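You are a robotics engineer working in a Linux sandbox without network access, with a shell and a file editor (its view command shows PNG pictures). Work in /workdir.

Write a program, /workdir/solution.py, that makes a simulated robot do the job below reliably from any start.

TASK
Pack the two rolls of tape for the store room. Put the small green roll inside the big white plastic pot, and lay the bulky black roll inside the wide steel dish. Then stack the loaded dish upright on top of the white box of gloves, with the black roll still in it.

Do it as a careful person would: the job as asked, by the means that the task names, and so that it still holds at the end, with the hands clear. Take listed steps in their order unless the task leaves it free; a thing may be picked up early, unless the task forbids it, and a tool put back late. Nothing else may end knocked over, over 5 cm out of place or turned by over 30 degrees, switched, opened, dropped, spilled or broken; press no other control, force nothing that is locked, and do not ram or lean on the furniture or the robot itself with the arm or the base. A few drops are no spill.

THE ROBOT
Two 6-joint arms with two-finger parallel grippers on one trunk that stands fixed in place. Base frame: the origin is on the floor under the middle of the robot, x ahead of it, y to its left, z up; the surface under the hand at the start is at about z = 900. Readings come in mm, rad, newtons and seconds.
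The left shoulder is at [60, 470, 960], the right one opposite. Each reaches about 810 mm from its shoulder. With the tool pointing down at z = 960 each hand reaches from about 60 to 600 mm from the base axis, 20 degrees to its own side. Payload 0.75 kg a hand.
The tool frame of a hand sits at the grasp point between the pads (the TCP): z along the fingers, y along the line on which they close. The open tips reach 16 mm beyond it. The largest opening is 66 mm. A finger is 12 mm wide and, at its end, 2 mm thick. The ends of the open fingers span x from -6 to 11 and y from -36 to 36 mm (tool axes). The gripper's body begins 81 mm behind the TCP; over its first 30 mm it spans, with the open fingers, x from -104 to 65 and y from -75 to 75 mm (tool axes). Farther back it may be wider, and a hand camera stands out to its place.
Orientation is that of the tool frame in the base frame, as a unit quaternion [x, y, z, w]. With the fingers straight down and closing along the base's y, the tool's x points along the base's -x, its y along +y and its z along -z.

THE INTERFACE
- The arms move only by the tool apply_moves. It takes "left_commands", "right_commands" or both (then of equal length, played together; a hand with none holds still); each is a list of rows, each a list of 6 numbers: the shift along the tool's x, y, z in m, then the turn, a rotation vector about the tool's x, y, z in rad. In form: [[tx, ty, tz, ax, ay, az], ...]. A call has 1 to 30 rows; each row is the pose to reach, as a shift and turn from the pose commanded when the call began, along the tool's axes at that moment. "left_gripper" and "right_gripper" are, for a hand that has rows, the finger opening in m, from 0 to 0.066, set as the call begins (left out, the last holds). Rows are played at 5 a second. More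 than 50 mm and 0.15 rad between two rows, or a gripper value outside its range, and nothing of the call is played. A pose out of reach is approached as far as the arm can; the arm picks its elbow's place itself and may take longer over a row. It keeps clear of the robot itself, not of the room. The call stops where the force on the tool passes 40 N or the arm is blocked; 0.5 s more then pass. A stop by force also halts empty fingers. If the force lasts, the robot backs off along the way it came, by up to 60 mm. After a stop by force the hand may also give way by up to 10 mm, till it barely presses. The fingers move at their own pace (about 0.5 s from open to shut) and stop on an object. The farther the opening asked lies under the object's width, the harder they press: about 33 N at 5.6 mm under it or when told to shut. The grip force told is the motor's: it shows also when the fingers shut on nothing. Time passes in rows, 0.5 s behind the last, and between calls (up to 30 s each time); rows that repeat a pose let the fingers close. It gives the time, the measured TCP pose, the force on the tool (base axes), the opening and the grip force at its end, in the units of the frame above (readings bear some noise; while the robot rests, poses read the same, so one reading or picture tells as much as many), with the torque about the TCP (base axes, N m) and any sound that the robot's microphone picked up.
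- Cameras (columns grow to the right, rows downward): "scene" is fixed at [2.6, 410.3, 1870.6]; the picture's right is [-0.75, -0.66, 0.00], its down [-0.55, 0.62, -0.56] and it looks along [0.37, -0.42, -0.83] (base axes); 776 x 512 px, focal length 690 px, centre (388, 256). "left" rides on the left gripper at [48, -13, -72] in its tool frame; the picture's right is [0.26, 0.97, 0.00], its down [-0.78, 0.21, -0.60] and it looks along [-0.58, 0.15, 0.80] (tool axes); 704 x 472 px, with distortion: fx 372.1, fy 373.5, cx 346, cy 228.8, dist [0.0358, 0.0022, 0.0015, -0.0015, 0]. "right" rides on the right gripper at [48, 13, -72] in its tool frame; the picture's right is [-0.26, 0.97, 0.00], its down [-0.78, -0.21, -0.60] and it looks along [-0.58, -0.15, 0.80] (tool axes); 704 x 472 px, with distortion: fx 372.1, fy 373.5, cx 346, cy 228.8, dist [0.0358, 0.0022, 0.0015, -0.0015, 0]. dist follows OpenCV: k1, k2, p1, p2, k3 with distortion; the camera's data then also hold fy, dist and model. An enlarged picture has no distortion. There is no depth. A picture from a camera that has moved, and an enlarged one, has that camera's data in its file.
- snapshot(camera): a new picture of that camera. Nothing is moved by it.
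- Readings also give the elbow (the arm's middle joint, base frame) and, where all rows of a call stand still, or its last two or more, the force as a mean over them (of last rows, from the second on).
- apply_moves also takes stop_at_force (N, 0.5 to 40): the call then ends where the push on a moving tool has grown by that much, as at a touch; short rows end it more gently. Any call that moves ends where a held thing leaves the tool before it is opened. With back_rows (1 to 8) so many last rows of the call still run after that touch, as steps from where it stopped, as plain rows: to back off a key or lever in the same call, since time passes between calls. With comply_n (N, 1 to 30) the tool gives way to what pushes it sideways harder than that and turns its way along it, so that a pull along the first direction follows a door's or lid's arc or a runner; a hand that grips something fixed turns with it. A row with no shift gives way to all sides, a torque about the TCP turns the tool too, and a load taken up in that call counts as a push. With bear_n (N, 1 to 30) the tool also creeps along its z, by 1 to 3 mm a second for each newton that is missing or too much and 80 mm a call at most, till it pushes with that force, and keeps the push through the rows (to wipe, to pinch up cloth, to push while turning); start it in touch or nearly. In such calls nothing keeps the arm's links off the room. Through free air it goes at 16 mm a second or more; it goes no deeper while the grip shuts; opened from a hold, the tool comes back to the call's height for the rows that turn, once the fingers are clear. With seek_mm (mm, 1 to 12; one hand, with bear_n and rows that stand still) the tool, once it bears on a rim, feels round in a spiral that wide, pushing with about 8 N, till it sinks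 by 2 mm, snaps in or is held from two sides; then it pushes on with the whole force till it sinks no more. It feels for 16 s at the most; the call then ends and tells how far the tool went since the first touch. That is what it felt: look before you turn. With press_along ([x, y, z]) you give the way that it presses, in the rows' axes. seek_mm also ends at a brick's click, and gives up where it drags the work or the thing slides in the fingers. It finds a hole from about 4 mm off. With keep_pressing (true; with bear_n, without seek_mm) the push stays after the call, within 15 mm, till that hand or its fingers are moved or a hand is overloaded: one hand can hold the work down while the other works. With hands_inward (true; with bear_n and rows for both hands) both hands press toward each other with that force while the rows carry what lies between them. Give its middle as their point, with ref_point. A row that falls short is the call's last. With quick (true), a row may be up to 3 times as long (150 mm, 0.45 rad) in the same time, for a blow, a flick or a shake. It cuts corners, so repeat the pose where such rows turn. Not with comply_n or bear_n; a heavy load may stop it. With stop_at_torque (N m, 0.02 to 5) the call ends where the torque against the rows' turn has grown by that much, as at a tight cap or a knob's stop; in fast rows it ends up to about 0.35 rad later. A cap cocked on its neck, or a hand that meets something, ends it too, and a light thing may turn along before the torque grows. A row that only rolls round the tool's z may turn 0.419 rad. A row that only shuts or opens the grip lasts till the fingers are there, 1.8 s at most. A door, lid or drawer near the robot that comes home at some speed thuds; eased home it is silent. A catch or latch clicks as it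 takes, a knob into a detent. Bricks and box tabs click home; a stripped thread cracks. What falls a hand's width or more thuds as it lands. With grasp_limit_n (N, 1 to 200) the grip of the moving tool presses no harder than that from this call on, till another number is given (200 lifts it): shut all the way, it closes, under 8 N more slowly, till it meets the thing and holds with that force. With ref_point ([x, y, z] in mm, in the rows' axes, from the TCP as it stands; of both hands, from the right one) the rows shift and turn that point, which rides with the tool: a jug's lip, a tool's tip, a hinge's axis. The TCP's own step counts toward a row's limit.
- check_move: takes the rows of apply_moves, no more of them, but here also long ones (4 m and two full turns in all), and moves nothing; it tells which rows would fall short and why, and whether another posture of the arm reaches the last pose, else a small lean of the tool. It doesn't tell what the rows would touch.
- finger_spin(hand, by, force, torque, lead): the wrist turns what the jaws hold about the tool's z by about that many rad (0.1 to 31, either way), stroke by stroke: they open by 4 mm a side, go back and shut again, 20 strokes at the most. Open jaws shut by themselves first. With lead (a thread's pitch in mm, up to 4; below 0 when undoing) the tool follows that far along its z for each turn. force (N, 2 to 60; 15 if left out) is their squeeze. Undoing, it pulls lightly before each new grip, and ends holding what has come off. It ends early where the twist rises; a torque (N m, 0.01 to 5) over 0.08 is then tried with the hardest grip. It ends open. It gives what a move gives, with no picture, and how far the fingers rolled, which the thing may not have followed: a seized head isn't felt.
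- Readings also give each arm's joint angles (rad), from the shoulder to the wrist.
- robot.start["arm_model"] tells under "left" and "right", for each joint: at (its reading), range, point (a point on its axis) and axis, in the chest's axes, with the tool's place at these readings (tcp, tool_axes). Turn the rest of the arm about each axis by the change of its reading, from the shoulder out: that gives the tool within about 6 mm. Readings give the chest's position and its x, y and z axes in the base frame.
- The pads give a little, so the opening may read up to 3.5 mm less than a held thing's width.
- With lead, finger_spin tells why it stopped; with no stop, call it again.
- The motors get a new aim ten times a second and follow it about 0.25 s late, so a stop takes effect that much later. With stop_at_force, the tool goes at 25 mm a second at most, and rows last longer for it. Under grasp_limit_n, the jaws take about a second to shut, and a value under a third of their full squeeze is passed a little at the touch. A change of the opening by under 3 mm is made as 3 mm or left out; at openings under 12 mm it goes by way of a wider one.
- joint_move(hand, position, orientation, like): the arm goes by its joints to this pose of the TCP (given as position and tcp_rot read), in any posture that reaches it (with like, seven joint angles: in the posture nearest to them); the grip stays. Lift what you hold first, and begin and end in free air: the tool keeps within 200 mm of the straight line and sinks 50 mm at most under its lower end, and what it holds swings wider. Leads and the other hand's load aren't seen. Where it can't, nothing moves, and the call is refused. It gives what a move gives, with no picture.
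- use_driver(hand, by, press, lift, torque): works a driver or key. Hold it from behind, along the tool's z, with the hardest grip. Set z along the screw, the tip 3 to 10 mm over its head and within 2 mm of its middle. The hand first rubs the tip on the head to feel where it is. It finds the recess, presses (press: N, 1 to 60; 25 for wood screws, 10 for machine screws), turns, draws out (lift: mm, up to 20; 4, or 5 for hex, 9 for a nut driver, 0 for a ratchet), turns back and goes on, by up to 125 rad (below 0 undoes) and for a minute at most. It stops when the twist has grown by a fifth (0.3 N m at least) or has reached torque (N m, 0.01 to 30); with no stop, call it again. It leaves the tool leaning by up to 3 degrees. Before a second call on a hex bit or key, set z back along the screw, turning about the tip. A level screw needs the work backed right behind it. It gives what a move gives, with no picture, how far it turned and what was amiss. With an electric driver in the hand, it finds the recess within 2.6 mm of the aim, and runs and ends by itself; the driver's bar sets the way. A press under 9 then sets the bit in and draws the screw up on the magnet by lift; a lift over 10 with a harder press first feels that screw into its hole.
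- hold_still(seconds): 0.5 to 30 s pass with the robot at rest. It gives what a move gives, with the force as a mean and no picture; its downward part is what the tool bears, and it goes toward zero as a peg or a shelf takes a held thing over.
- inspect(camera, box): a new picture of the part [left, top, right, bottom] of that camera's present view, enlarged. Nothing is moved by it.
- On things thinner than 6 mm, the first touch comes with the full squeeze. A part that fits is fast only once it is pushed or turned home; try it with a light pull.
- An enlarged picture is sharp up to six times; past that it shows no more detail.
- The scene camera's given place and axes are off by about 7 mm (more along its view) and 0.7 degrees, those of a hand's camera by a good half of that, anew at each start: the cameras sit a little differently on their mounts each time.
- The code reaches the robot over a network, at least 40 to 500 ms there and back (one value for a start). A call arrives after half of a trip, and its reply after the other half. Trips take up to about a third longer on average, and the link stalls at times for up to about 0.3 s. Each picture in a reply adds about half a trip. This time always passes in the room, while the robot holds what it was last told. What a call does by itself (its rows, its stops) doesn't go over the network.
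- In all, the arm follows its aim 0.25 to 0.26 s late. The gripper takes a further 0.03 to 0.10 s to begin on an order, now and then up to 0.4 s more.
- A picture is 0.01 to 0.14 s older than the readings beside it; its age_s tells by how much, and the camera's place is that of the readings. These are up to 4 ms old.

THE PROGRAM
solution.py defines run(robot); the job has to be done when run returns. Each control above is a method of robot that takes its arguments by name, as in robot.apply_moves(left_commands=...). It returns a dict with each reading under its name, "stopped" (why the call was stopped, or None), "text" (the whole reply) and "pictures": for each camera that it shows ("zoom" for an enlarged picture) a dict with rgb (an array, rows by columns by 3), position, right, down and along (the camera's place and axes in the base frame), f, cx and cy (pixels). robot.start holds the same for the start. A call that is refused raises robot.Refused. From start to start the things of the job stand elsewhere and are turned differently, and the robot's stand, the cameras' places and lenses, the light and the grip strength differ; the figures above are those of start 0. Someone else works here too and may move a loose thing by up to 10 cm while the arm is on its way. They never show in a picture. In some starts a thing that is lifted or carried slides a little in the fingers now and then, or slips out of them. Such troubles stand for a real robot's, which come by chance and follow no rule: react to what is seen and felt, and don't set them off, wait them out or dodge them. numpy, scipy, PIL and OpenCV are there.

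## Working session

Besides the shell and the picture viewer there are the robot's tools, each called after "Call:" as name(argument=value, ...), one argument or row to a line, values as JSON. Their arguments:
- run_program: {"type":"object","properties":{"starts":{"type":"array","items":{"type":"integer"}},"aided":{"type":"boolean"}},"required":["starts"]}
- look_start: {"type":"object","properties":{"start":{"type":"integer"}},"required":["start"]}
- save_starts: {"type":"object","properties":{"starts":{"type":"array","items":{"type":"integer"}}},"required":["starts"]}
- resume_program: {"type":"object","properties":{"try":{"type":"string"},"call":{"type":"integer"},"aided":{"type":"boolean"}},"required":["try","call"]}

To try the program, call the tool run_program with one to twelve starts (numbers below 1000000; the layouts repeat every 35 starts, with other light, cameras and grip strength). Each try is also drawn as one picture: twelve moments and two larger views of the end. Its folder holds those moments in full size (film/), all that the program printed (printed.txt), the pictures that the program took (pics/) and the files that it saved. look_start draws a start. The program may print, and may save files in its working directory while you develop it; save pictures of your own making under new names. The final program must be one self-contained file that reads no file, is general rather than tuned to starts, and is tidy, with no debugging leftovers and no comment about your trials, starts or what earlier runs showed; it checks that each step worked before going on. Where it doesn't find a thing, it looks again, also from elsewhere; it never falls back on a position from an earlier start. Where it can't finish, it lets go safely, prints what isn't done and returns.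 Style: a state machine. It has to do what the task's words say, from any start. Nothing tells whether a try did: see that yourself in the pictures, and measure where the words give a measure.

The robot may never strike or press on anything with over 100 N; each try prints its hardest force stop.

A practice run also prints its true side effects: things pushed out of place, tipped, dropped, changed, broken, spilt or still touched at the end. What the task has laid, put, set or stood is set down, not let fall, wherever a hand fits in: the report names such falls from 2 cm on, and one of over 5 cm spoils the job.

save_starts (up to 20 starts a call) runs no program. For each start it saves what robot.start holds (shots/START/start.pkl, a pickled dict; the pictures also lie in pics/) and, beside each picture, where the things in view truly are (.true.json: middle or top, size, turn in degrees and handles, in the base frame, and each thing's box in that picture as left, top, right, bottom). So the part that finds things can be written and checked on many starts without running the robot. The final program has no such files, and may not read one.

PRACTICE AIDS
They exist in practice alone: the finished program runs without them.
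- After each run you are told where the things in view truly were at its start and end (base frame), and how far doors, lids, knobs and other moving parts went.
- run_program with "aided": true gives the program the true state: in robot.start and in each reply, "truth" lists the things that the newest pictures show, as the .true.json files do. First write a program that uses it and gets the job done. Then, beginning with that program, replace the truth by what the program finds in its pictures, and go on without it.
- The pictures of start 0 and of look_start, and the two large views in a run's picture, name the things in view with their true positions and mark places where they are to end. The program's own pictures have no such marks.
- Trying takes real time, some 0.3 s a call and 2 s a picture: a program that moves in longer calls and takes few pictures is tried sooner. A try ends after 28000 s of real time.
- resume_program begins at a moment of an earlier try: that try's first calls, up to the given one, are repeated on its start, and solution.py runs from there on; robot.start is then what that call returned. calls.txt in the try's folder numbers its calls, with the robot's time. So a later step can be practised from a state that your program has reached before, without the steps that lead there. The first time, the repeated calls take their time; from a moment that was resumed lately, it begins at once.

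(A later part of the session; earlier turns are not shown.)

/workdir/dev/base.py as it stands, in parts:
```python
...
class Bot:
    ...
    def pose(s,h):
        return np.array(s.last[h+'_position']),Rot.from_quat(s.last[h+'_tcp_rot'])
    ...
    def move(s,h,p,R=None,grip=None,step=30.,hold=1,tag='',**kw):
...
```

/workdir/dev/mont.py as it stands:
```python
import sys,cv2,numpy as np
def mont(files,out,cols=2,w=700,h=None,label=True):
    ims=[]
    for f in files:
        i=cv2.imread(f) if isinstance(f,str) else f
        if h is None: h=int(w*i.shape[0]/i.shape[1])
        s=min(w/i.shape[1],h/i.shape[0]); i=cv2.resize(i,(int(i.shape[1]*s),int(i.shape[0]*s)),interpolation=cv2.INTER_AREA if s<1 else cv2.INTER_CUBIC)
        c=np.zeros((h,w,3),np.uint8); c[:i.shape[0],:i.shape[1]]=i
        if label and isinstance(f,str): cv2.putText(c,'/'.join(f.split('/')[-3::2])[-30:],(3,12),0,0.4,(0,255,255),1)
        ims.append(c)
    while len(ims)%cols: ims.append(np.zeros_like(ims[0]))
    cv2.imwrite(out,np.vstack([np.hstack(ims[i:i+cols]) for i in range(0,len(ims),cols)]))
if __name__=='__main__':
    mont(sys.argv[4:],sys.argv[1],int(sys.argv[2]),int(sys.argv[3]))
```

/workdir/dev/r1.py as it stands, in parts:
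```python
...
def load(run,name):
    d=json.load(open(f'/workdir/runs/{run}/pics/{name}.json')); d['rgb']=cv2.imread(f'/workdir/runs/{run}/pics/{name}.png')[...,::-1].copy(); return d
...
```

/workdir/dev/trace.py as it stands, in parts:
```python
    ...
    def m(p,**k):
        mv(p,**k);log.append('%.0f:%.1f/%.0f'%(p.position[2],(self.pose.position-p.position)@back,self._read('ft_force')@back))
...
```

```bash
cd /workdir; cut -c1-210 runs/011_start4/trace.txt | head -150
```

```text
[0] t0 SURVEY green roll left 
   scene black roll [ 336.4 -293.9  900. ] tilt0.0 q0.95 s1.00  TRUE [333.0, -289.0] z900.0 t0
   scene dish [ 368.4 -108.8  900. ] tilt0.0 q0.95 s1.00  TRUE [367.0, -104.0] z900.0 t0
   scene box of gloves [538.9 -33.1 900. ] tilt0.0 q0.75 s1.00  TRUE [540.0, -30.0] z900.0 t0
   scene pot [351.9 126.1 900. ] tilt0.0 q0.84 s1.00  TRUE [354.0, 132.0] z900.0 t0
   scene green roll [606.5 157.2 900. ] tilt0.0 q0.99 s1.00  TRUE [609.0, 161.0] z900.0 t0
[6] t0 PREVIEW green roll left 
   [8] hand pot [346.9 132.8 899.3] tilt2.1 q0.83 s0.98 near [351.9 126.1 900. ]  TRUE [354.0, 132.0] z900.0 t0
   shift [ 5.1 10.   0.7]
[9] t12 PICK green roll left 
   [11] hand green roll [617.2 162.9 901.6] tilt1.7 q0.98 s1.00 near [611.6 167.2 900.7]  TRUE [609.0, 161.0] z900.0 t0
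   [14] hand green roll None near [614.6 167.9 898.4]  TRUE [546.0, 207.0] z900.0 t0
While putting the green roll inside the pot: the green roll is no longer under the hand.
[14] t21 RECOVER green roll left 
   gap 65.9 grip 0 [597.6 150.3 967.8]
[17] t27 SURVEY green roll left 
   scene green roll [548.1 212.3 900.7] tilt0.0 q0.98 s1.00  TRUE [546.0, 207.0] z900.0 t0
[21] t32 PREVIEW green roll left 
   [23] hand pot [347.8 136.2 894.2] tilt1.0 q0.64 s1.00 near [357.  136.1 900.7]  TRUE [354.0, 132.0] z900.0 t0
   shift [-4.1 10.2 -5.8]
[24] t39 PICK green roll left 
   [26] hand green roll [541.8 214.8 897.7] tilt0.7 q0.98 s1.00 near [538.9 212.4 894.2]  TRUE [546.0, 207.0] z900.0 t0
   [29] hand green roll [547.7 211.2 901.4] tilt0.9 q0.98 s0.97 near [543.9 213.8 898.4]  TRUE [546.0, 207.0] z900.0 t0
   [35] last green roll [546.5 210.6 900.7] tilt0.0 q0.98 s0.81 d [-0.3 -0.  -0.3]
   feel False 939:1.2/5 930:-2.8/4 925:2.5/2 xy [-0.1  0.4]
   gap 13.4 grip 32 [523.1 207.3 925. ]
   hold gap 13.4 [521.8 207.8 955.7]  TRUE [545.0, 207.0] z930.0 t1  TRUE [354.0, 132.0] z900.0 t0
[43] t68 CARRY green roll left Stance(azimuth=180, side=-1, pitch=0)
   glance 0.4 [ 0. 20.  0.]
   hold gap 13.4 [ 341.9  148.5 1084.8]  TRUE [366.0, 148.0] z1061.0 t1  TRUE [354.0, 132.0] z900.0 t0
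[47] t74 AIM green roll left 
   [48] confirm pot [352.5 132.2 895.1] tilt1.0 q0.44 s0.43 aim [347.8 136.2 894.2] 24  TRUE [354.0, 132.0] z900.0 t0
   hold gap 13.4 [ 334.8  137.7 1089.6]  TRUE [359.0, 137.0] z1065.0 t2  TRUE [354.0, 132.0] z900.0 t0
[52] t78 SET_DOWN green roll left Stance(azimuth=180, side=-1, pitch=0)
   feel True 1067:2.8/8 1057:-3.0/7 1047:-5.7/5 1037:-4.1/6 1015:-0.7/5 995:4.8/5 979:8.9/5 969:1.1/4 963:0.3/7 959:1.2/8 955:2.6/15 xy [ 0.9 -1.4]
   hold gap 13.4 [339.7 131.4 957.3]  TRUE [363.0, 129.0] z932.0 t1  TRUE [353.0, 134.0] z899.0 t1
   gap 21.4 grip 0 [339.6 131.5 957.4]
[66] t100 CHECK green roll left 
   [69] hand pot [349.  138.7 898.6] tilt2.0 q0.68 s1.00 near [347.8 136.2 894.2]  TRUE [348.0, 135.0] z900.0 t0
[71] t104 SURVEY green roll left 
[73] t108 PREVIEW black roll right 
   [75] hand dish [372.1 -89.1 903. ] tilt3.7 q0.99 s0.81 near [364.3 -98.7 894.2]  TRUE [367.0, -104.0] z900.0 t0
   [77] hand dish [363.  -96.6 902.2] tilt1.1 q0.94 s0.91 near [363.4 -98.9 902.1]  TRUE [367.0, -104.0] z900.0 t0
   [79] hand dish [363.8 -94.  901.1] tilt0.4 q0.91 s0.87 near [365.9 -94.1 902.7]  TRUE [367.0, -104.0] z900.0 t0
   [81] zoom dish [362.8 -98.6 894.2] tilt0.0 q0.65 s0.28
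   [82] zoom dish [770.4 247.5 894.2] tilt0.0 q0.49 s1.00
   [82] search dish none
   shift [-3.4 15.2  1.5]
[82] t118 PICK black roll right 
   [84] hand black roll [ 337.5 -284.1  900.4] tilt1.2 q0.94 s1.00 near [ 333.  -278.7  901.5]  TRUE [333.0, -289.0] z900.0 t0
   [87] hand black roll [ 332.6 -287.6  900.2] tilt0.7 q0.96 s0.75 near [ 333.2 -283.5  900.2]  TRUE [333.0, -289.0] z900.0 t0
   [93] last black roll [ 331.9 -286.4  900.2] tilt0.1 q0.98 s0.77 d [-0.2  0.2 -0.3]
   feel False 967:6.1/6 958:0.7/7 939:-0.8/7 xy [-0.5 -0.7]
   gap 18.2 grip 32 [ 379.7 -290.7  938.5]
   hold gap 18.2 [ 378.2 -291.9  958.9]  TRUE [332.0, -290.0] z919.0 t3  TRUE [367.0, -104.0] z900.0 t0
[99] t144 CARRY black roll right Stance(azimuth=0, side=1, pitch=0)
   glance 0.4 [-95.3  55.    0. ]
   hold gap 18.2 [ 319.1  -41.5 1020.2]  TRUE [277.0, -43.0] z977.0 t2  TRUE [367.0, -104.0] z900.0 t0
[103] t150 AIM black roll right 
   [104] confirm dish [361.8 -92.1 901.5] tilt0.2 q0.19 s0.30 aim [365.  -93.6 901.5] 24  TRUE [367.0, -104.0] z900.0 t0
   [106] zoom dish [771.3 251.2 901.5] tilt0.0 q0.51 s1.00
   [107] zoom dish [687.4 649.8 901.5] tilt0.0 q0.38 s1.00
   [107] search dish none
   glance 1.0 [-95.3  55.    0. ]
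   hold gap 18.2 [ 317.1  -40.2 1013.9]  TRUE [274.0, -42.0] z973.0 t1  TRUE [367.0, -104.0] z900.0 t0
   [111] confirm dish [360.4 -89.9 902.3] tilt0.3 q0.32 s0.27 aim [365.  -93.6 901.5] 110  TRUE [367.0, -104.0] z900.0 t0
   [113] zoom dish [772.6 251.  901.5] tilt0.0 q0.45 s1.00
   [114] zoom dish [682.9 647.7 901.5] tilt0.0 q0.35 s1.00
   [114] search dish none
While laying the black roll inside the dish: the dish is not seen under the hand.
[114] t154 RECOVER black roll right 
[115] t158 PUT_BACK black roll right 
   hold gap 18.2 [ 376.9 -291.7  986.2]  TRUE [331.0, -290.0] z947.0 t1  TRUE [367.0, -104.0] z900.0 t0
   feel True 969:3.3/3 965:-2.6/3 961:1.2/-0 957:1.3/4 953:0.3/4 949:0.5/4 945:-0.1/4 941:0.1/4 937:0.9/9 933:4.9/20 xy [1.9 0.6]
   gap 30.1 grip 0 [ 380.  -290.4  932.7]
[129] t179 SURVEY black roll right 
   scene black roll [ 335.9 -277.   901.5] tilt0.0 q0.96 s1.00  TRUE [336.0, -287.0] z900.0 t0
[133] t185 PREVIEW black roll right 
   [135] hand dish [361.9 -92.8 901.9] tilt1.7 q0.99 s0.92 near [365.  -93.6 901.5]  TRUE [367.0, -104.0] z900.0 t0
   shift [-5.9  9.8  2.6]
[136] t191 PICK black roll right 
   [138] hand black roll [ 336.2 -285.7  901.7] tilt1.1 q0.95 s1.00 near [ 333.4 -282.4  902.6]  TRUE [336.0, -287.0] z900.0 t0
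   [141] hand black roll [ 335.4 -285.7  900.2] tilt0.7 q0.96 s0.76 near [ 336.  -281.8  900.5]  TRUE [336.0, -287.0] z900.0 t0
   [147] last black roll [ 334.8 -284.6  900.3] tilt0.0 q0.98 s0.77 d [-0.4 -0.  -0.1]
   feel False 967:3.9/5 958:1.3/5 939:-0.2/6 xy [0.  0.7]
   gap 17.6 grip 32 [ 383.1 -287.5  938.5]
   hold gap 17.6 [ 380.6 -289.5  960.1]  TRUE [335.0, -288.0] z920.0 t2  TRUE [367.0, -104.0] z900.0 t0
[153] t214 CARRY black roll right Stance(azimuth=0, side=1, pitch=0)
   glance 0.4 [-95.3  55.   30. ]
   hold gap 17.6 [ 316.7  -47.1 1051.1]  TRUE [274.0, -50.0] z1006.0 t3  TRUE [367.0, -104.0] z900.0 t0
[157] t220 AIM black roll right 
   [158] confirm dish [359.6 -88.8 903.4] tilt0.0 q0.58 s0.22 aim [362.5 -99.1 902.6] 24  TRUE [367.0, -104.0] z900.0 t0
   hold gap 17.6 [ 406.5  -91.  1016.4]  TRUE [363.0, -93.0] z975.0 t1  TRUE [367.0, -104.0] z900.0 t0
[161] t224 SET_DOWN black roll right Stance(azimuth=0, side=1, pitch=0)
   feel True 996:-3.4/5 987:-1.6/4 981:-7.3/3 975:-4.8/1 970:-2.7/4 966:-0.2/3 963:0.6/-0 960:3.7/-6 957:6.5/3 954:7.2/10 xy [ 1.  -0.9]
   hold gap 17.6 [408.3 -93.1 960.8]  TRUE [364.0, -95.0] z921.0 t0  TRUE [367.0, -100.0] z896.0 t5
   gap 30.7 grip 0 [404.5 -88.9 959.6]
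[174] t240 CHECK black roll right 
   [177] hand black roll [361.3 -91.3 916.3] tilt0.6 q0.99 s1.00 near [359.6 -88.8 916.6]  TRUE [365.0, -102.0] z914.0 t0
   [177] confirm dish [363.2 -91.3 902. ] tilt0.8 q0.89 s0.58 aim [361.2 -91.1 902.3] 8  TRUE [367.0, -102.0] z900.0 t0
[177] t244 SURVEY black roll right 
   scene black roll [360.7 -95.3 916.7] tilt0.0 q0.75 s1.00  TRUE [365.0, -102.0] z914.0 t0
[179] t248 PREVIEW dish right 
   [181] hand box of gloves [538.6 -22.9 903.2] tilt1.4 q0.96 s0.75 near [533.  -23.4 902.6]  TRUE [540.0, -30.0] z900.0 t0
   shift [-5.8 11.6  1.1]
[182] t253 PICK dish right 
   [184] hand black roll [357.  -90.4 914.3] tilt1.7 q0.99 s1.00 near [360.8 -93.4 915.3]  TRUE [365.0, -102.0] z914.0 t0
   [184] confirm dish [358.7 -90.2 900.3] tilt1.9 q0.88 s0.56 aim [356.6 -90.2 900.3] 8  TRUE [367.0, -102.0] z900.0 t0
   [187] hand black roll [354.7 -89.  915.5] tilt1.0 q1.00 s0.36 near [362.2 -92.  915.5]  TRUE [365.0, -102.0] z914.0 t0
   [187] confirm dish [357.1 -89.4 901.5] tilt1.0 q0.90 s0.22 aim [356.6 -89.  901.5] 4  TRUE [367.0, -102.0] z900.0 t0
   [191] last black roll [355.3 -88.5 915.1] tilt1.2 q1.00 s0.29 d [ 0.6  0.5 -0.4]
   feel False 963:6.2/7 954:0.5/6 941:0.3/7 xy [-0.7  1.3]
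   gap 2.6 grip 32 [ 288.6 -111.3  938.7]
   hold gap 2.6 [ 285.8 -114.4  952.6]  TRUE [362.0, -100.0] z904.0 t5  TRUE [540.0, -30.0] z900.0 t0
[197] t274 CARRY dish right Stance(azimuth=195, side=-1, pitch=0)
   glance 0.4 [ 35.  -60.6  80. ]
   hold gap 3.2 [ 498.7  -97.8 1140.6]  TRUE [569.0, -78.0] z1094.0 t2  TRUE [540.0, -30.0] z900.0 t0
[201] t281 AIM dish right 
   [202] confirm box of gloves [537.4 -25.7 900.7] tilt0.0 q0.81 s0.31 aim [533.1 -21.5 901.1] 24  TRUE [540.0, -30.0] z900.0 t0
   STOP stopped in row 4 (right hand): the force on the tool passed its limit at 40 N (the readings are from after the stop); the commanded pose is now the measured one
While stacking the loaded dish on the box of gloves: the right arm was stopped: stopped in row 4 (right hand): the force on the tool passed its limit at 40 N (the readings are from after the stop); the commande
[203] t284 RECOVER dish right 
[204] t286 PUT_BACK dish right 
   STOP stopped in row 4 (right hand): the force on the tool passed its limit at 40 N (the readings are from after the stop); the commanded pose is now the measured one
While stacking the loaded dish on the box of gloves: the right arm was stopped: stopped in row 4 (right hand): the force on the tool passed its limit at 40 N (the readings are from after the stop); the commande
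[205] t287 RECOVER dish right 
[206] t289 PUT_BACK dish right 
   STOP stopped in row 4 (right hand): the force on the tool passed its limit at 40 N (the readings are from after the stop); the commanded pose is now the measured one
While stacking the loaded dish on the box of gloves: the right arm was stopped: stopped in row 4 (right hand): the force on the tool passed its limit at 40 N (the readings are from after the stop); the commande
[207] t291 RECOVER dish right 
[208] t293 PUT_BACK dish right 
   hold gap 2.9 [ 298.1 -131.5  985.5]  TRUE [366.0, -98.0] z940.0 t4  TRUE [540.0, -30.0] z900.0 t0
   feel True 969:0.2/3 965:0.1/2 961:-0.0/3 957:-0.2/3 953:0.5/3 949:-0.4/2 945:-0.5/2 941:0.8/2 937:3.1/9 xy [0.4 1.1]
   gap 15.4 grip 0 [ 297.  -126.9  940.7]
[221] t313 SURVEY dish right 
   scene black roll [366.3 -88.9 901.1] tilt0.0 q0.78 s1.00  TRUE [366.0, -93.0] z914.0 t0
   scene dish [358.2 -88.2 901.1] tilt0.0 q0.97 s0.75  TRUE [363.0, -95.0] z900.0 t0
[226] t319 PREVIEW dish right 
   [228] hand box of gloves [539.3 -23.3 903.1] tilt1.8 q0.96 s0.73 near [537.4 -25.7 901.1]  TRUE [540.0, -30.0] z900.0 t0
   shift [-6.2 10.8  0.4]
[229] t325 PICK dish right 
   [231] hand black roll [357.7 -82.7 914. ] tilt1.7 q0.98 s1.00 near [365.8 -89.7 900.4]  TRUE [366.0, -93.0] z914.0 t0
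   [231] confirm dish [353.8 -84.1 900.2] tilt1.9 q0.81 s0.52 aim [357.3 -82.6 900. ] 8  TRUE [363.0, -95.0] z900.0 t0
   [234] hand black roll [355.9 -81.7 916.9] tilt0.7 q1.00 s0.34 near [363.  -83.8 915.3]  TRUE [366.0, -93.0] z914.0 t0
   [234] confirm dish [352.9 -83.6 902.9] tilt0.8 q0.94 s0.25 aim [352.2 -83.3 902.9] 4  TRUE [363.0, -95.0] z900.0 t0
   [236] last black roll [356.6 -81.8 916.8] tilt0.8 q1.00 s0.30 d [ 0.7 -0.1 -0.1]
   feel False 964:-0.4/6 955:1.2/7 942:-0.2/7 xy [0.8 0.5]
   gap 2.6 grip 32 [ 291.2 -123.2  939.9]
   hold gap 3.5 [ 290.9 -126.7  953.9]  TRUE [359.0, -101.0] z901.0 t4  TRUE [540.0, -30.0] z900.0 t0
[242] t344 CARRY dish right Stance(azimuth=210, side=-1, pitch=0)
```

```bash
cd /workdir; cut -c1-190 runs/011_start2/trace.txt | grep -n -B8 -A3 STOP | head -60; sed -n 232,252p runs/011_start4/calls.txt; grep -n "CARRY dish" -A12 runs/011_start3/trace.txt | cut -c1-220
```

```text
64-   feel False 962:-1.3/4 953:-0.6/5 940:1.4/5 xy [ 0.2 -0.7]
65-   gap 2.8 grip 33 [249.9   2.5 939.1]
66-   hold gap 2.8 [249.5   4.5 953.9]  TRUE [309.0, -36.0] z911.0 t2  TRUE [540.0, 70.0] z900.0 t0
67-[123] t179 CARRY dish left Stance(azimuth=135, side=-1, pitch=0)
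68-   glance 0.4 [60.6 35.  80. ]
69-   hold gap 3.8 [ 539.   140.8 1141.6]  TRUE [588.0, 99.0] z1083.0 t4  TRUE [540.0, 70.0] z900.0 t0
70-[128] t188 AIM dish left 
71-   [129] confirm box of gloves [546.7  59.7 901.9] tilt0.2 q0.39 s0.43 aim [533.1  65.1 902.8] 24  TRUE [540.0, 70.0] z900.0 t0
72:   STOP stopped in row 4 (left hand): the force on the tool passed its limit at 40 N (the readings are from after the stop); the commanded pose is now the measured one
73-While stacking the loaded dish on the box of gloves: the left arm was stopped: stopped in row 4 (left hand): the force on the tool passed its limit at 40 N (the readings are from after the s
74-[131] t190 RECOVER dish left 
75-[132] t192 PUT_BACK dish left 
76:   STOP stopped in row 4 (left hand): the force on the tool passed its limit at 40 N (the readings are from after the stop); the commanded pose is now the measured one
77-While stacking the loaded dish on the box of gloves: the left arm was stopped: stopped in row 4 (left hand): the force on the tool passed its limit at 40 N (the readings are from after the s
78-[133] t194 RECOVER dish left 
79-[134] t196 PUT_BACK dish left 
80:   STOP stopped in row 4 (left hand): the force on the tool passed its limit at 40 N (the readings are from after the stop); the commanded pose is now the measured one
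81-While stacking the loaded dish on the box of gloves: the left arm was stopped: stopped in row 4 (left hand): the force on the tool passed its limit at 40 N (the readings are from after the s
82-[135] t197 RECOVER dish left 
83-[136] t199 PUT_BACK dish left 
--
99-   feel False 963:2.8/5 954:-0.2/4 941:0.6/6 xy [ 0.2 -0. ]
100-   gap 2.4 grip 33 [265.7  15.6 938.8]
101-   hold gap 2.4 [262.4  18.7 949. ]  TRUE [304.0, -35.0] z907.0 t2  TRUE [540.0, 70.0] z900.0 t0
102-[174] t261 CARRY dish left Stance(azimuth=120, side=-1, pitch=0)
103-   glance 0.4 [34.6 20.  80. ]
104-   hold gap 3.1 [ 529.9  144.4 1143.3]  TRUE [565.0, 88.0] z1078.0 t3  TRUE [540.0, 70.0] z900.0 t0
105-[179] t270 AIM dish left 
106-   [180] confirm box of gloves [546.   54.7 898.8] tilt0.0 q0.76 s0.41 aim [533.6  64.5 898.8] 24  TRUE [540.0, 70.0] z900.0 t0
107:   STOP stopped in row 4 (left hand): the force on the tool passed its limit at 40 N (the readings are from after the stop); the commanded pose is now the measured one
108-While stacking the loaded dish on the box of gloves: the left arm was stopped: stopped in row 4 (left hand): the force on the tool passed its limit at 40 N (the readings are from after the s
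109-[181] t272 RECOVER dish left 
110-[182] t274 PUT_BACK dish left 
111:   STOP stopped in row 4 (left hand): the force on the tool passed its limit at 40 N (the readings are from after the stop); the commanded pose is now the measured one
112-While stacking the loaded dish on the box of gloves: the left arm was stopped: stopped in row 4 (left hand): the force on the tool passed its limit at 40 N (the readings are from after the s
113-[183] t275 RECOVER dish left 
114-[184] t277 PUT_BACK dish left 
115:   STOP stopped in row 4 (left hand): the force on the tool passed its limit at 40 N (the readings are from after the stop); the commanded pose is now the measured one
116-While stacking the loaded dish on the box of gloves: the left arm was stopped: stopped in row 4 (left hand): the force on the tool passed its limit at 40 N (the readings are from after the s
117-[185] t279 RECOVER dish left 
118-[186] t281 PUT_BACK dish left 
119:   STOP stopped in row 7 (left hand): the force on the tool passed its limit at 40 N (the readings are from after the stop); the commanded pose is now the measured one
120-While stacking the loaded dish on the box of gloves: the left arm was stopped: stopped in row 7 (left hand): the force on the tool passed its limit at 40 N (the readings are from after the s
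121-[187] t283 RECOVER dish left 
122-[188] t285 PUT_BACK dish left 
--
138-   feel False 963:7.4/6 954:-2.5/5 941:2.1/5 xy [ 1.1 -0.2]
139-   gap 3.1 grip 33 [263.4  15.7 940.6]
140-   hold gap 2.8 [262.6  17.6 952.5]  TRUE [307.0, -34.0] z911.0 t1  TRUE [541.0, 69.0] z900.0 t0
141-[232] t354 CARRY dish left Stance(azimuth=120, side=-1, pitch=0)
142-   glance 0.4 [34.6 20.  80. ]
143-   hold gap 3.1 [ 529.8  143.8 1141.8]  TRUE [570.0, 88.0] z1097.0 t4  TRUE [541.0, 69.0] z900.0 t0
144-[237] t362 AIM dish left 
145-   [238] confirm box of gloves [543.6  62.  899.6] tilt0.2 q0.33 s0.42 aim [533.4  63.2 899.6] 24  TRUE [541.0, 69.0] z900.0 t0
146:   STOP stopped in row 4 (left hand): the force on the tool passed its limit at 40 N (the readings are from after the stop); the commanded pose is now the measured one
147-While stacking the loaded dish on the box of gloves: the left arm was stopped: stopped in row 4 (left hand): the force on the tool passed its limit at 40 N (the readings are from after the s
148-[240] t364 RECOVER dish left 
149-[241] t367 PUT_BACK dish left 
150:   STOP stopped in row 4 (left hand): the force on the tool passed its limit at 40 N (the readings are from after the stop); the commanded pose is now the measured one
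151-While stacking the loaded dish on the box of gloves: the left arm was stopped: stopped in row 4 (left hand): the force on the tool passed its limit at 40 N (the readings are from after the s
232 330.1 s apply_moves
233 332.6 s apply_moves
234 332.7 s snapshot
235 334.8 s apply_moves
236 334.9 s snapshot
237 336.5 s apply_moves
238 337.8 s apply_moves
239 339.4 s apply_moves
240 341.3 s apply_moves
241 343.6 s apply_moves
242 343.7 s snapshot
243 343.9 s snapshot
244 344.3 s snapshot
245 351.1 s apply_moves
246 351.3 s snapshot
247 351.5 s snapshot
248 354.2 s apply_moves
249 356.3 s hold_still
250 363.3 s apply_moves
251 369.5 s apply_moves
252 369.7 s snapshot
69:[124] t177 CARRY dish left Stance(azimuth=135, side=-1, pitch=0)
70-   glance 0.4 [35.  60.6 80. ]
71-   hold gap 4.3 [ 523.2  175.1 1131.4]  TRUE [579.0, 129.0] z1083.0 t4  TRUE [540.0, 70.0] z900.0 t0
72-[129] t186 AIM dish left 
73-   [130] confirm box of gloves [534.6  66.7 892.7] tilt0.1 q0.67 s0.43 aim [540.1  71.  892.8] 24  TRUE [540.0, 70.0] z900.0 t0
74-   hold gap 4.6 [ 483.6  118.1 1017.6]  TRUE [538.0, 71.0] z965.0 t6  TRUE [540.0, 70.0] z900.0 t0
75-[134] t193 SET_DOWN dish left Stance(azimuth=135, side=-1, pitch=0)
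76-   feel True 1024:4.8/2 1017:2.5/0 1012:6.6/1 1008:3.9/-8 1005:6.6/1 1002:6.1/-3 999:3.8/4 996:5.9/11 xy [ 0.7 -0.4]
77-   hold gap 3.6 [ 481.3  115.5 1001.6]  TRUE [538.0, 69.0] z965.0 t0  TRUE [541.0, 69.0] z900.0 t0
78-   gap 15.5 grip 0 [ 481.5  116.5 1001.6]
79-[145] t209 CHECK dish left 
80-   [148] hand black roll [536.6  72.8 977.3] tilt1.0 q1.00 s1.00 near [534.6  66.7 972.8]  TRUE [539.0, 73.0] z980.0 t0
81-   [148] confirm dish [534.3  70.  963.7] tilt1.0 q0.98 s0.41 aim [536.4  72.6 963.3] 8  TRUE [537.0, 70.0] z966.0 t0
```

View /workdir/runs/011_start2/film.png

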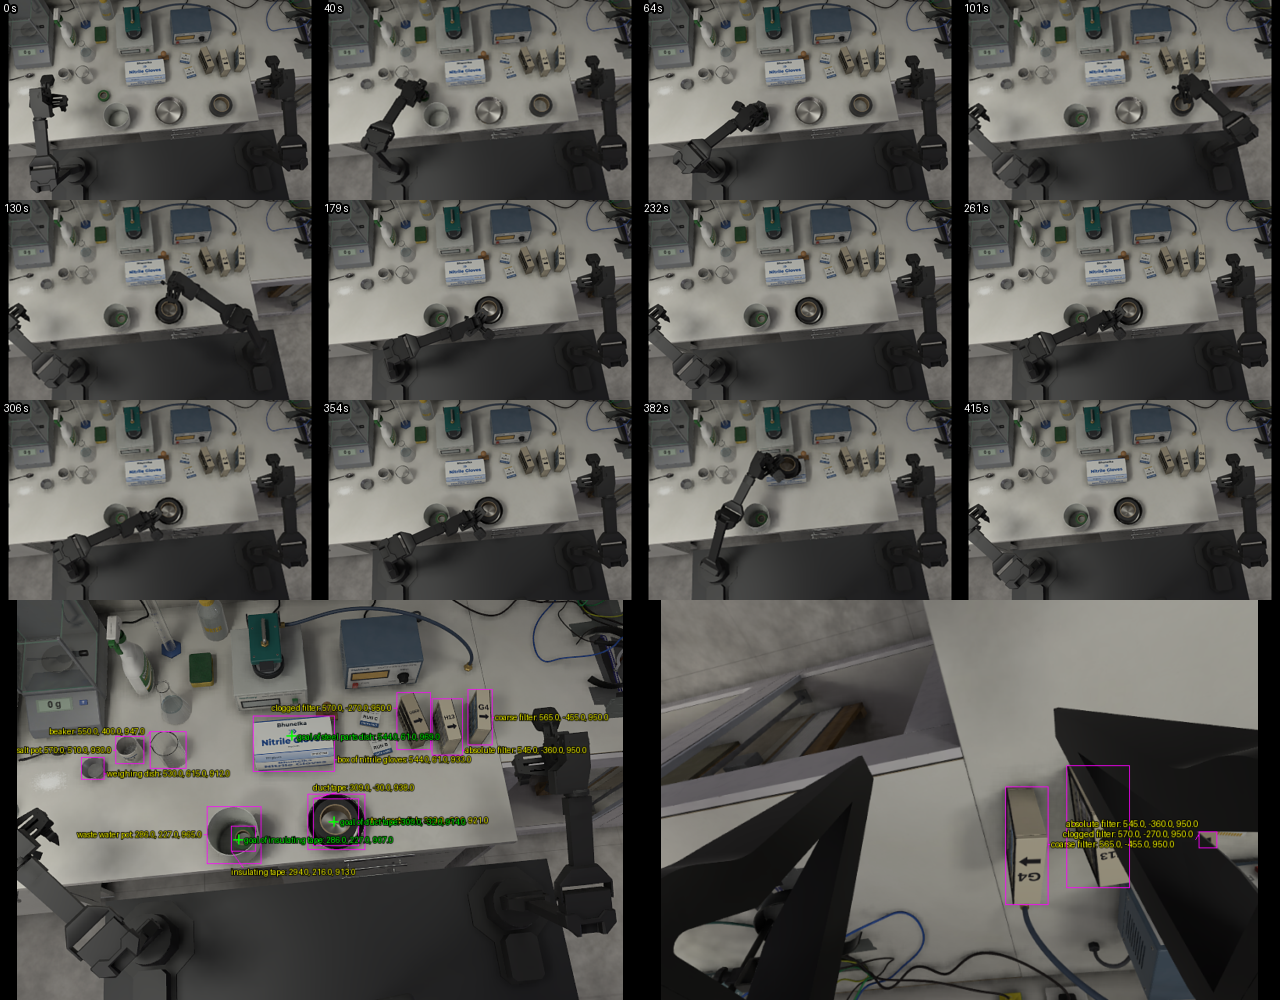

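```bash
cd /workdir; awk '$2>180 && $2<193' runs/011_start2/calls.txt; cat dev/base.py | head -40; python - <<'EOF'
import pickle,numpy as np
st=pickle.load(open('/workdir/shots/2/start.pkl','rb')); m=st['arm_model']['left']
for k in m: print(k,np.round(m[k],2).tolist())
EOF
```

```text
126 185.8 s apply_moves
127 187.8 s apply_moves
128 187.9 s snapshot
129 188.0 s snapshot
130 188.2 s snapshot
131 189.9 s apply_moves
132 192.0 s hold_still
import numpy as np, pickle, time
from scipy.spatial.transform import Rotation as Rot
def down(yaw=0.0, pitch=0.0, roll=0.0):
    return Rot.from_euler('z',yaw,degrees=True)*Rot.from_quat([0,1,0,0])*Rot.from_euler('yx',[pitch,roll],degrees=True)
VERB=False
class Bot:
    def __init__(s,robot):
        s.r=robot; s.last=robot.start; s.log=[]
    def pose(s,h):
        return np.array(s.last[h+'_position']),Rot.from_quat(s.last[h+'_tcp_rot'])
    def keep(s,rep,tag=''):
        if 'left_position' in rep: s.last=rep
        s.log.append((tag,rep)); return rep
    def move(s,h,p,R=None,grip=None,step=30.,hold=1,tag='',**kw):
        p0,R0=s.pose(h)
        if R is None: R=R0
        d=R0.inv().apply(np.array(p,float)-p0); w=(R0.inv()*R).as_rotvec()
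        n=int(max(1,np.ceil(np.linalg.norm(d)/step),np.ceil(np.linalg.norm(w)/0.12)))
        rows=[list(d*(i+1)/n/1000)+list(w*(i+1)/n) for i in range(n)]
        rows+= [rows[-1]]*hold
        a={h+'_commands':rows}
        if grip is not None:a[h+'_gripper']=grip/1000
        rep=s.keep(s.r.apply_moves(**a,**kw),tag)
        p1,R1=s.pose(h)
        if VERB: print(tag,h,'t',rep['t'],'to',np.round(p,1),'err',np.round(p1-p,1),np.round((R1*R.inv()).as_rotvec(degrees=True),1),'F',rep[h+'_ft_force'],'T',rep[h+'_wrist_torque'],'gap',rep[h+'_finger_gap'],rep[h+'_grip_force'],rep['stopped'],list(rep['pictures']))
        return rep
    def snap(s,c,tag=''):
        return s.keep(s.r.snapshot(camera=c),tag)
    def zoom(s,c,box,tag=''):
        return s.keep(s.r.inspect(camera=c,box=[int(v) for v in box]),tag)
    def save(s):
        pickle.dump(s.log,open('log.pkl','wb'))
at [-0.0, -0.33, 0.0, 1.58, 0.0, 1.9, 0.0]
range [[-3.05, 3.05], [-1.82, 1.22], [0.0, 0.0], [0.03, 3.11], [-3.05, 3.05], [-1.83, 2.2], [-3.05, 3.05]]
point [[60.0, 470.0, -48.0], [60.0, 470.0, 0.0], [60.0, 470.0, 0.0], [17.6, 470.0, 302.9], [207.4, 470.1, 366.1], [302.3, 470.2, 397.6], [301.4, 470.1, 292.9]]
axis [[0.0, 0.0, -1.0], [-0.0, 1.0, 0.0], [0.0, 0.0, 0.0], [-0.0, 1.0, 0.0], [-0.95, -0.0, -0.32], [-0.0, 1.0, -0.0], [0.01, 0.0, 1.0]]Traceback (most recent call last):
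  File "<stdin>", line 3, in <module>
    return _wrapfunc(a, 'round', decimals=decimals, out=out)
    return _wrapit(obj, method, *args, **kwds)
    result = getattr(arr, method)(*args, **kwds)
numpy._core._exceptions._UFuncOutputCastingError: Cannot cast ufunc 'multiply' output from dtype('float64') to dtype('bool') with casting rule 'same_kind'
```

```bash
cd /workdir; cp dev/base.py solution.py; cat >> solution.py <<'EOF'
np.set_printoptions(suppress=True,precision=2,linewidth=200)
def run(robot):
    b=Bot(robot); h='left'
    def st(tag):
        r=b.last; j=np.array(r[h+'_joint angles'])
        print(tag,'p',np.array(r[h+'_position']),'elbow%.0f'%np.degrees(j[3]),'j',j,'F',r[h+'_ft_force'],'|F|%.0f'%np.linalg.norm(r[h+'_ft_force']),'gap',r[h+'_finger_gap'],(r.get('stopped') or '')[:20])
    print(list(robot.start)); st('start')
    p0,R0=b.pose(h); d=np.array([-70,-30,-80.]); 
    for k in range(1,11):
        b.move(h,p0+d*k/10,R0,step=4); st('in%d'%k)
    for frac in (0.2,0.35,0.5):
        b.move(h,p0+d*frac,R0,step=8); b.move(h,p0+d*frac,R0,step=8); st('out%.2f'%frac)
        b.move(h,p0+d,R0,step=14); st('  fast in')
        b.move(h,p0+d,R0,step=4)
EOF
```

```text
(no output)
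```

Call:
resume_program(
  try="runs/011_start2",
  call=130,
)

```text
start 2: the program ran to its end; ended at 231 s after 22 calls; force stops 4, the hardest at 40 N; side effects: parts dish is still touched; picture: runs/012_start2/film.png
truly, at the start (base frame, mm): insulating tape middle [435.0, 306.0, 909.0], turned 162.0 degrees; waste water pot middle [289.0, 227.0, 965.0], turned 8.0 degrees; duct tape middle [315.0, -313.0, 924.0], turned -7.0 degrees; parts dish top [311.0, -38.0, 914.0], turned -32.0 degrees; steel parts dish middle [311.0, -38.0, 921.0], turned -32.0 degrees; box of nitrile gloves middle [540.0, 70.0, 933.0], turned -90.0 degrees; coarse filter middle [565.0, -455.0, 950.0], turned -99.0 degrees; beaker middle [550.0, 400.0, 947.0], turned -90.0 degrees; absolute filter middle [545.0, -360.0, 950.0], turned -86.0 degrees; salt pot middle [570.0, 510.0, 930.0], turned -90.0 degrees; weighing dish middle [530.0, 615.0, 912.0], turned -90.0 degrees; clogged filter middle [570.0, -270.0, 950.0], turned -77.0 degrees; memory card middle [530.0, -180.0, 902.0], turned -78.0 degrees; flask of salt water middle [690.0, 390.0, 972.0], turned -90.0 degrees
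truly, at the end (base frame, mm): insulating tape middle [294.0, 216.0, 913.0], turned 163.0 degrees; waste water pot middle [286.0, 227.0, 965.0], turned 6.0 degrees; duct tape middle [529.0, 64.0, 1049.0], turned -23.0 degrees; parts dish top [525.0, 63.0, 1025.0], turned -33.0 degrees; steel parts dish middle [525.0, 63.0, 1032.0], turned -33.0 degrees; box of nitrile gloves middle [540.0, 70.0, 933.0], turned -90.0 degrees; generator switch middle [664.0, 46.0, 951.0], turned to -12.0 degrees (shut -12.0, open 12.0); rubber stamp middle [630.0, -40.0, 939.0], turned -90.0 degrees; generator jar middle [755.0, 110.0, 1039.0], turned -90.0 degrees; generator head middle [774.0, 110.0, 1091.0], turned to -0.0 degrees (shut 0.0, open 100.0); beaker middle [550.0, 400.0, 947.0], turned -90.0 degrees; aerosol generator middle [775.0, 110.0, 988.0], turned -90.0 degrees; memory card middle [530.0, -180.0, 902.0], turned -78.0 degrees; coarse filter middle [565.0, -455.0, 950.0], turned -99.0 degrees; memory card middle [620.0, -165.0, 902.0], turned -107.0 degrees; absolute filter middle [545.0, -360.0, 950.0], turned -86.0 degrees
truly, parts that move: cleaner spray trigger turns from 0 (shut) to 20 (open) degrees: -0 at the start, -0 to -0 on the way, -0 at the end; lab balance tare button slides from 0 (shut) to 2 (open) mm: -0 at the start, -0 to -0 on the way, -0 at the end; generator switch turns from -12 (shut) to 12 (open) degrees: -12 at the start, -12 to -12 on the way, -12 at the end; top drawer slides from 0 (shut) to 475 (open) mm: 0 at the start, 0 to 0 on the way, 0 at the end; fan speed dial turns from -120 (shut) to 120 (open) degrees: -120 at the start, -120 to -120 on the way, -120 at the end; second drawer slides from 0 (shut) to 475 (open) mm: 0 at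 the start, 0 to 0 on the way, 0 at the end; fan switch turns from -12 (shut) to 12 (open) degrees: -12 at the start, -12 to -12 on the way, -12 at the end; generator head turns from 0 (shut) to 100 (open) degrees: -0 at the start, -0 to -0 on the way, -0 at the end
ft_position', 'left_tcp_rot', 'left_ft_force', 'left_wrist_torque', 'left_finger_gap', 'left_grip_force', 'left_joint angles', 'left_elbow', 'right_position', 'right_tcp_rot', 'right_ft_force', 'right_wrist_torque', 'right_finger_gap', 'right_grip_force', 'right_joint angles', 'right_elbow', 'chest position', 'chest axes', 'taken', 'pictures', 'arm_model']
start p [ 541.7  139.  1137.3] elbow12 j [ 0.54  0.75  0.    0.21  0.18  1.71 -1.73] F [3.8, -2.5, -4.3] |F|6 gap 3.8 
in1 p [ 545.   135.1 1084.1] elbow29 j [ 0.54  0.68  0.    0.5   0.18  1.57 -1.75] F [-20.2, 12.3, -17.3] |F|29 gap 3.8 stopped in row 4 (le
in2 p [ 543.9  133.4 1071.2] elbow32 j [ 0.55  0.68  0.    0.55  0.17  1.54 -1.74] F [-26.9, 16.5, -18.8] |F|37 gap 3.8 stopped in row 6 (le
in3 p [ 543.4  132.2 1050.4] elbow35 j [ 0.55  0.68  0.    0.62  0.17  1.51 -1.74] F [-26.5, 16.0, -17.1] |F|35 gap 3.8 stopped in row 5 (le
in4 p [ 541.3  130.7 1027.1] elbow39 j [ 0.56  0.69  0.    0.68  0.17  1.48 -1.74] F [-23.9, 13.6, -14.8] |F|31 gap 3.5 stopped in row 5 (le
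in5 p [ 512.7  123.1 1075.8] elbow52 j [ 0.6   0.47  0.    0.92  0.15  1.31 -1.73] F [25.8, -17.3, 3.8] |F|31 gap 2.8 
in6 p [ 498.7  121.  1089.9] elbow57 j [ 0.62  0.4   0.    0.99  0.15  1.26 -1.72] F [24.7, -17.3, 5.0] |F|31 gap 2.8 
in7 p [ 492.4  118.1 1082. ] elbow61 j [ 0.64  0.38  0.    1.06  0.14  1.22 -1.72] F [24.4, -16.6, 4.3] |F|30 gap 2.8 
in8 p [ 485.2  114.1 1072.7] elbow65 j [ 0.65  0.36  0.    1.13  0.14  1.16 -1.71] F [22.4, -15.8, 1.3] |F|27 gap 2.8 
in9 p [ 479.2  112.7 1065.4] elbow67 j [ 0.66  0.34  0.    1.17  0.13  1.14 -1.7 ] F [21.9, -16.4, 3.3] |F|28 gap 2.8 
in10 p [ 472.   108.7 1058.3] elbow70 j [ 0.68  0.33  0.    1.22  0.13  1.1  -1.68] F [20.1, -16.1, 2.1] |F|26 gap 2.8 
out0.20 p [ 527.   133.2 1124.5] elbow38 j [ 0.56  0.53  0.    0.66  0.17  1.46 -1.74] F [-4.4, 1.6, -2.5] |F|5 gap 3.1 
  fast in p [ 478.3  108.1 1032.3] elbow70 j [ 0.67  0.38  0.    1.22  0.13  1.1  -1.7 ] F [21.4, -16.7, 0.4] |F|27 gap 3.5 
out0.35 p [ 516.7  128.1 1111.4] elbow47 j [ 0.58  0.47  0.    0.81  0.17  1.37 -1.74] F [-9.5, 6.8, -8.2] |F|14 gap 3.5 
  fast in p [ 477.1  106.  1034. ] elbow69 j [ 0.68  0.38  0.    1.21  0.13  1.11 -1.7 ] F [22.3, -16.0, 0.6] |F|27 gap 3.5 
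out0.50 p [ 507.6  124.9 1098.4] elbow53 j [ 0.6   0.43  0.    0.93  0.15  1.3  -1.73] F [-17.8, 13.8, -15.5] |F|27 gap 3.5 
  fast in p [ 476.1  105.  1036.4] elbow69 j [ 0.68  0.38  0.    1.2   0.13  1.11 -1.68] F [21.1, -16.3, 1.1] |F|27 gap 3.5
```

```bash
cd /workdir; cat > dev/pic.py <<'EOF'
# pic.py run n1 n2 ... : montage of pictures by trace call number
import sys,glob,os; sys.path.insert(0,'/workdir/dev')
from mont import mont
import cv2,numpy as np
fs=[]
for a in sys.argv[1:]:
    if '_start' in a and ':' not in a: run=a; continue
    fs.append(f'/workdir/runs/{run}/pics/{a}.png')
mont(fs,'/workdir/view/a.png',2 if len(fs)<=6 else 3,704 if len(fs)<=6 else 520)
EOF
ls runs/011_start4/pics | grep -v "json\|scene\|zoom" | tr '\n' ' '; echo; ls runs/011_start2/pics | grep -v "json\|scene\|zoom" | tr '\n' ' '; grep -c . runs/011_start4/calls.txt
```

```text
000_left.png 000_right.png 010_left.png 013_left.png 017_left.png 029_left.png 032_left.png 036_left.png 043_left.png 055_left.png 059_left.png 084_left.png 086_left.png 091_right.png 094_right.png 096_right.png 101_right.png 105_right.png 112_right.png 121_right.png 124_right.png 128_right.png 131_right.png 158_right.png 161_right.png 164_right.png 171_right.png 180_right.png 183_right.png 203_right.png 207_right.png 210_right.png 213_right.png 217_right.png 226_right.png 229_right.png 257_right.png 260_right.png 263_right.png 265_right.png 274_right.png 277_right.png 304_right.png 307_right.png 310_right.png 312_right.png 320_right.png 324_right.png 348_right.png 351_right.png 354_right.png 356_right.png 364_right.png 368_right.png 391_right.png 394_right.png 397_right.png 399_right.png 407_right.png 410_right.png 431_right.png 
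000_left.png 000_right.png 011_left.png 014_left.png 018_left.png 024_left.png 037_left.png 041_left.png 062_left.png 064_left.png 069_right.png 073_right.png 077_right.png 080_right.png 090_right.png 093_right.png 118_right.png 126_left.png 129_left.png 132_left.png 135_left.png 148_left.png 152_left.png 185_left.png 188_left.png 191_left.png 195_left.png 203_left.png 207_left.png 238_left.png 241_left.png 245_left.png 252_left.png 264_left.png 268_left.png 401
```

```bash
cd /workdir; python dev/pic.py 011_start4 059_left 124_right 183_right 229_right 011_start2 093_right 152_left
```

```text
(no output)
```

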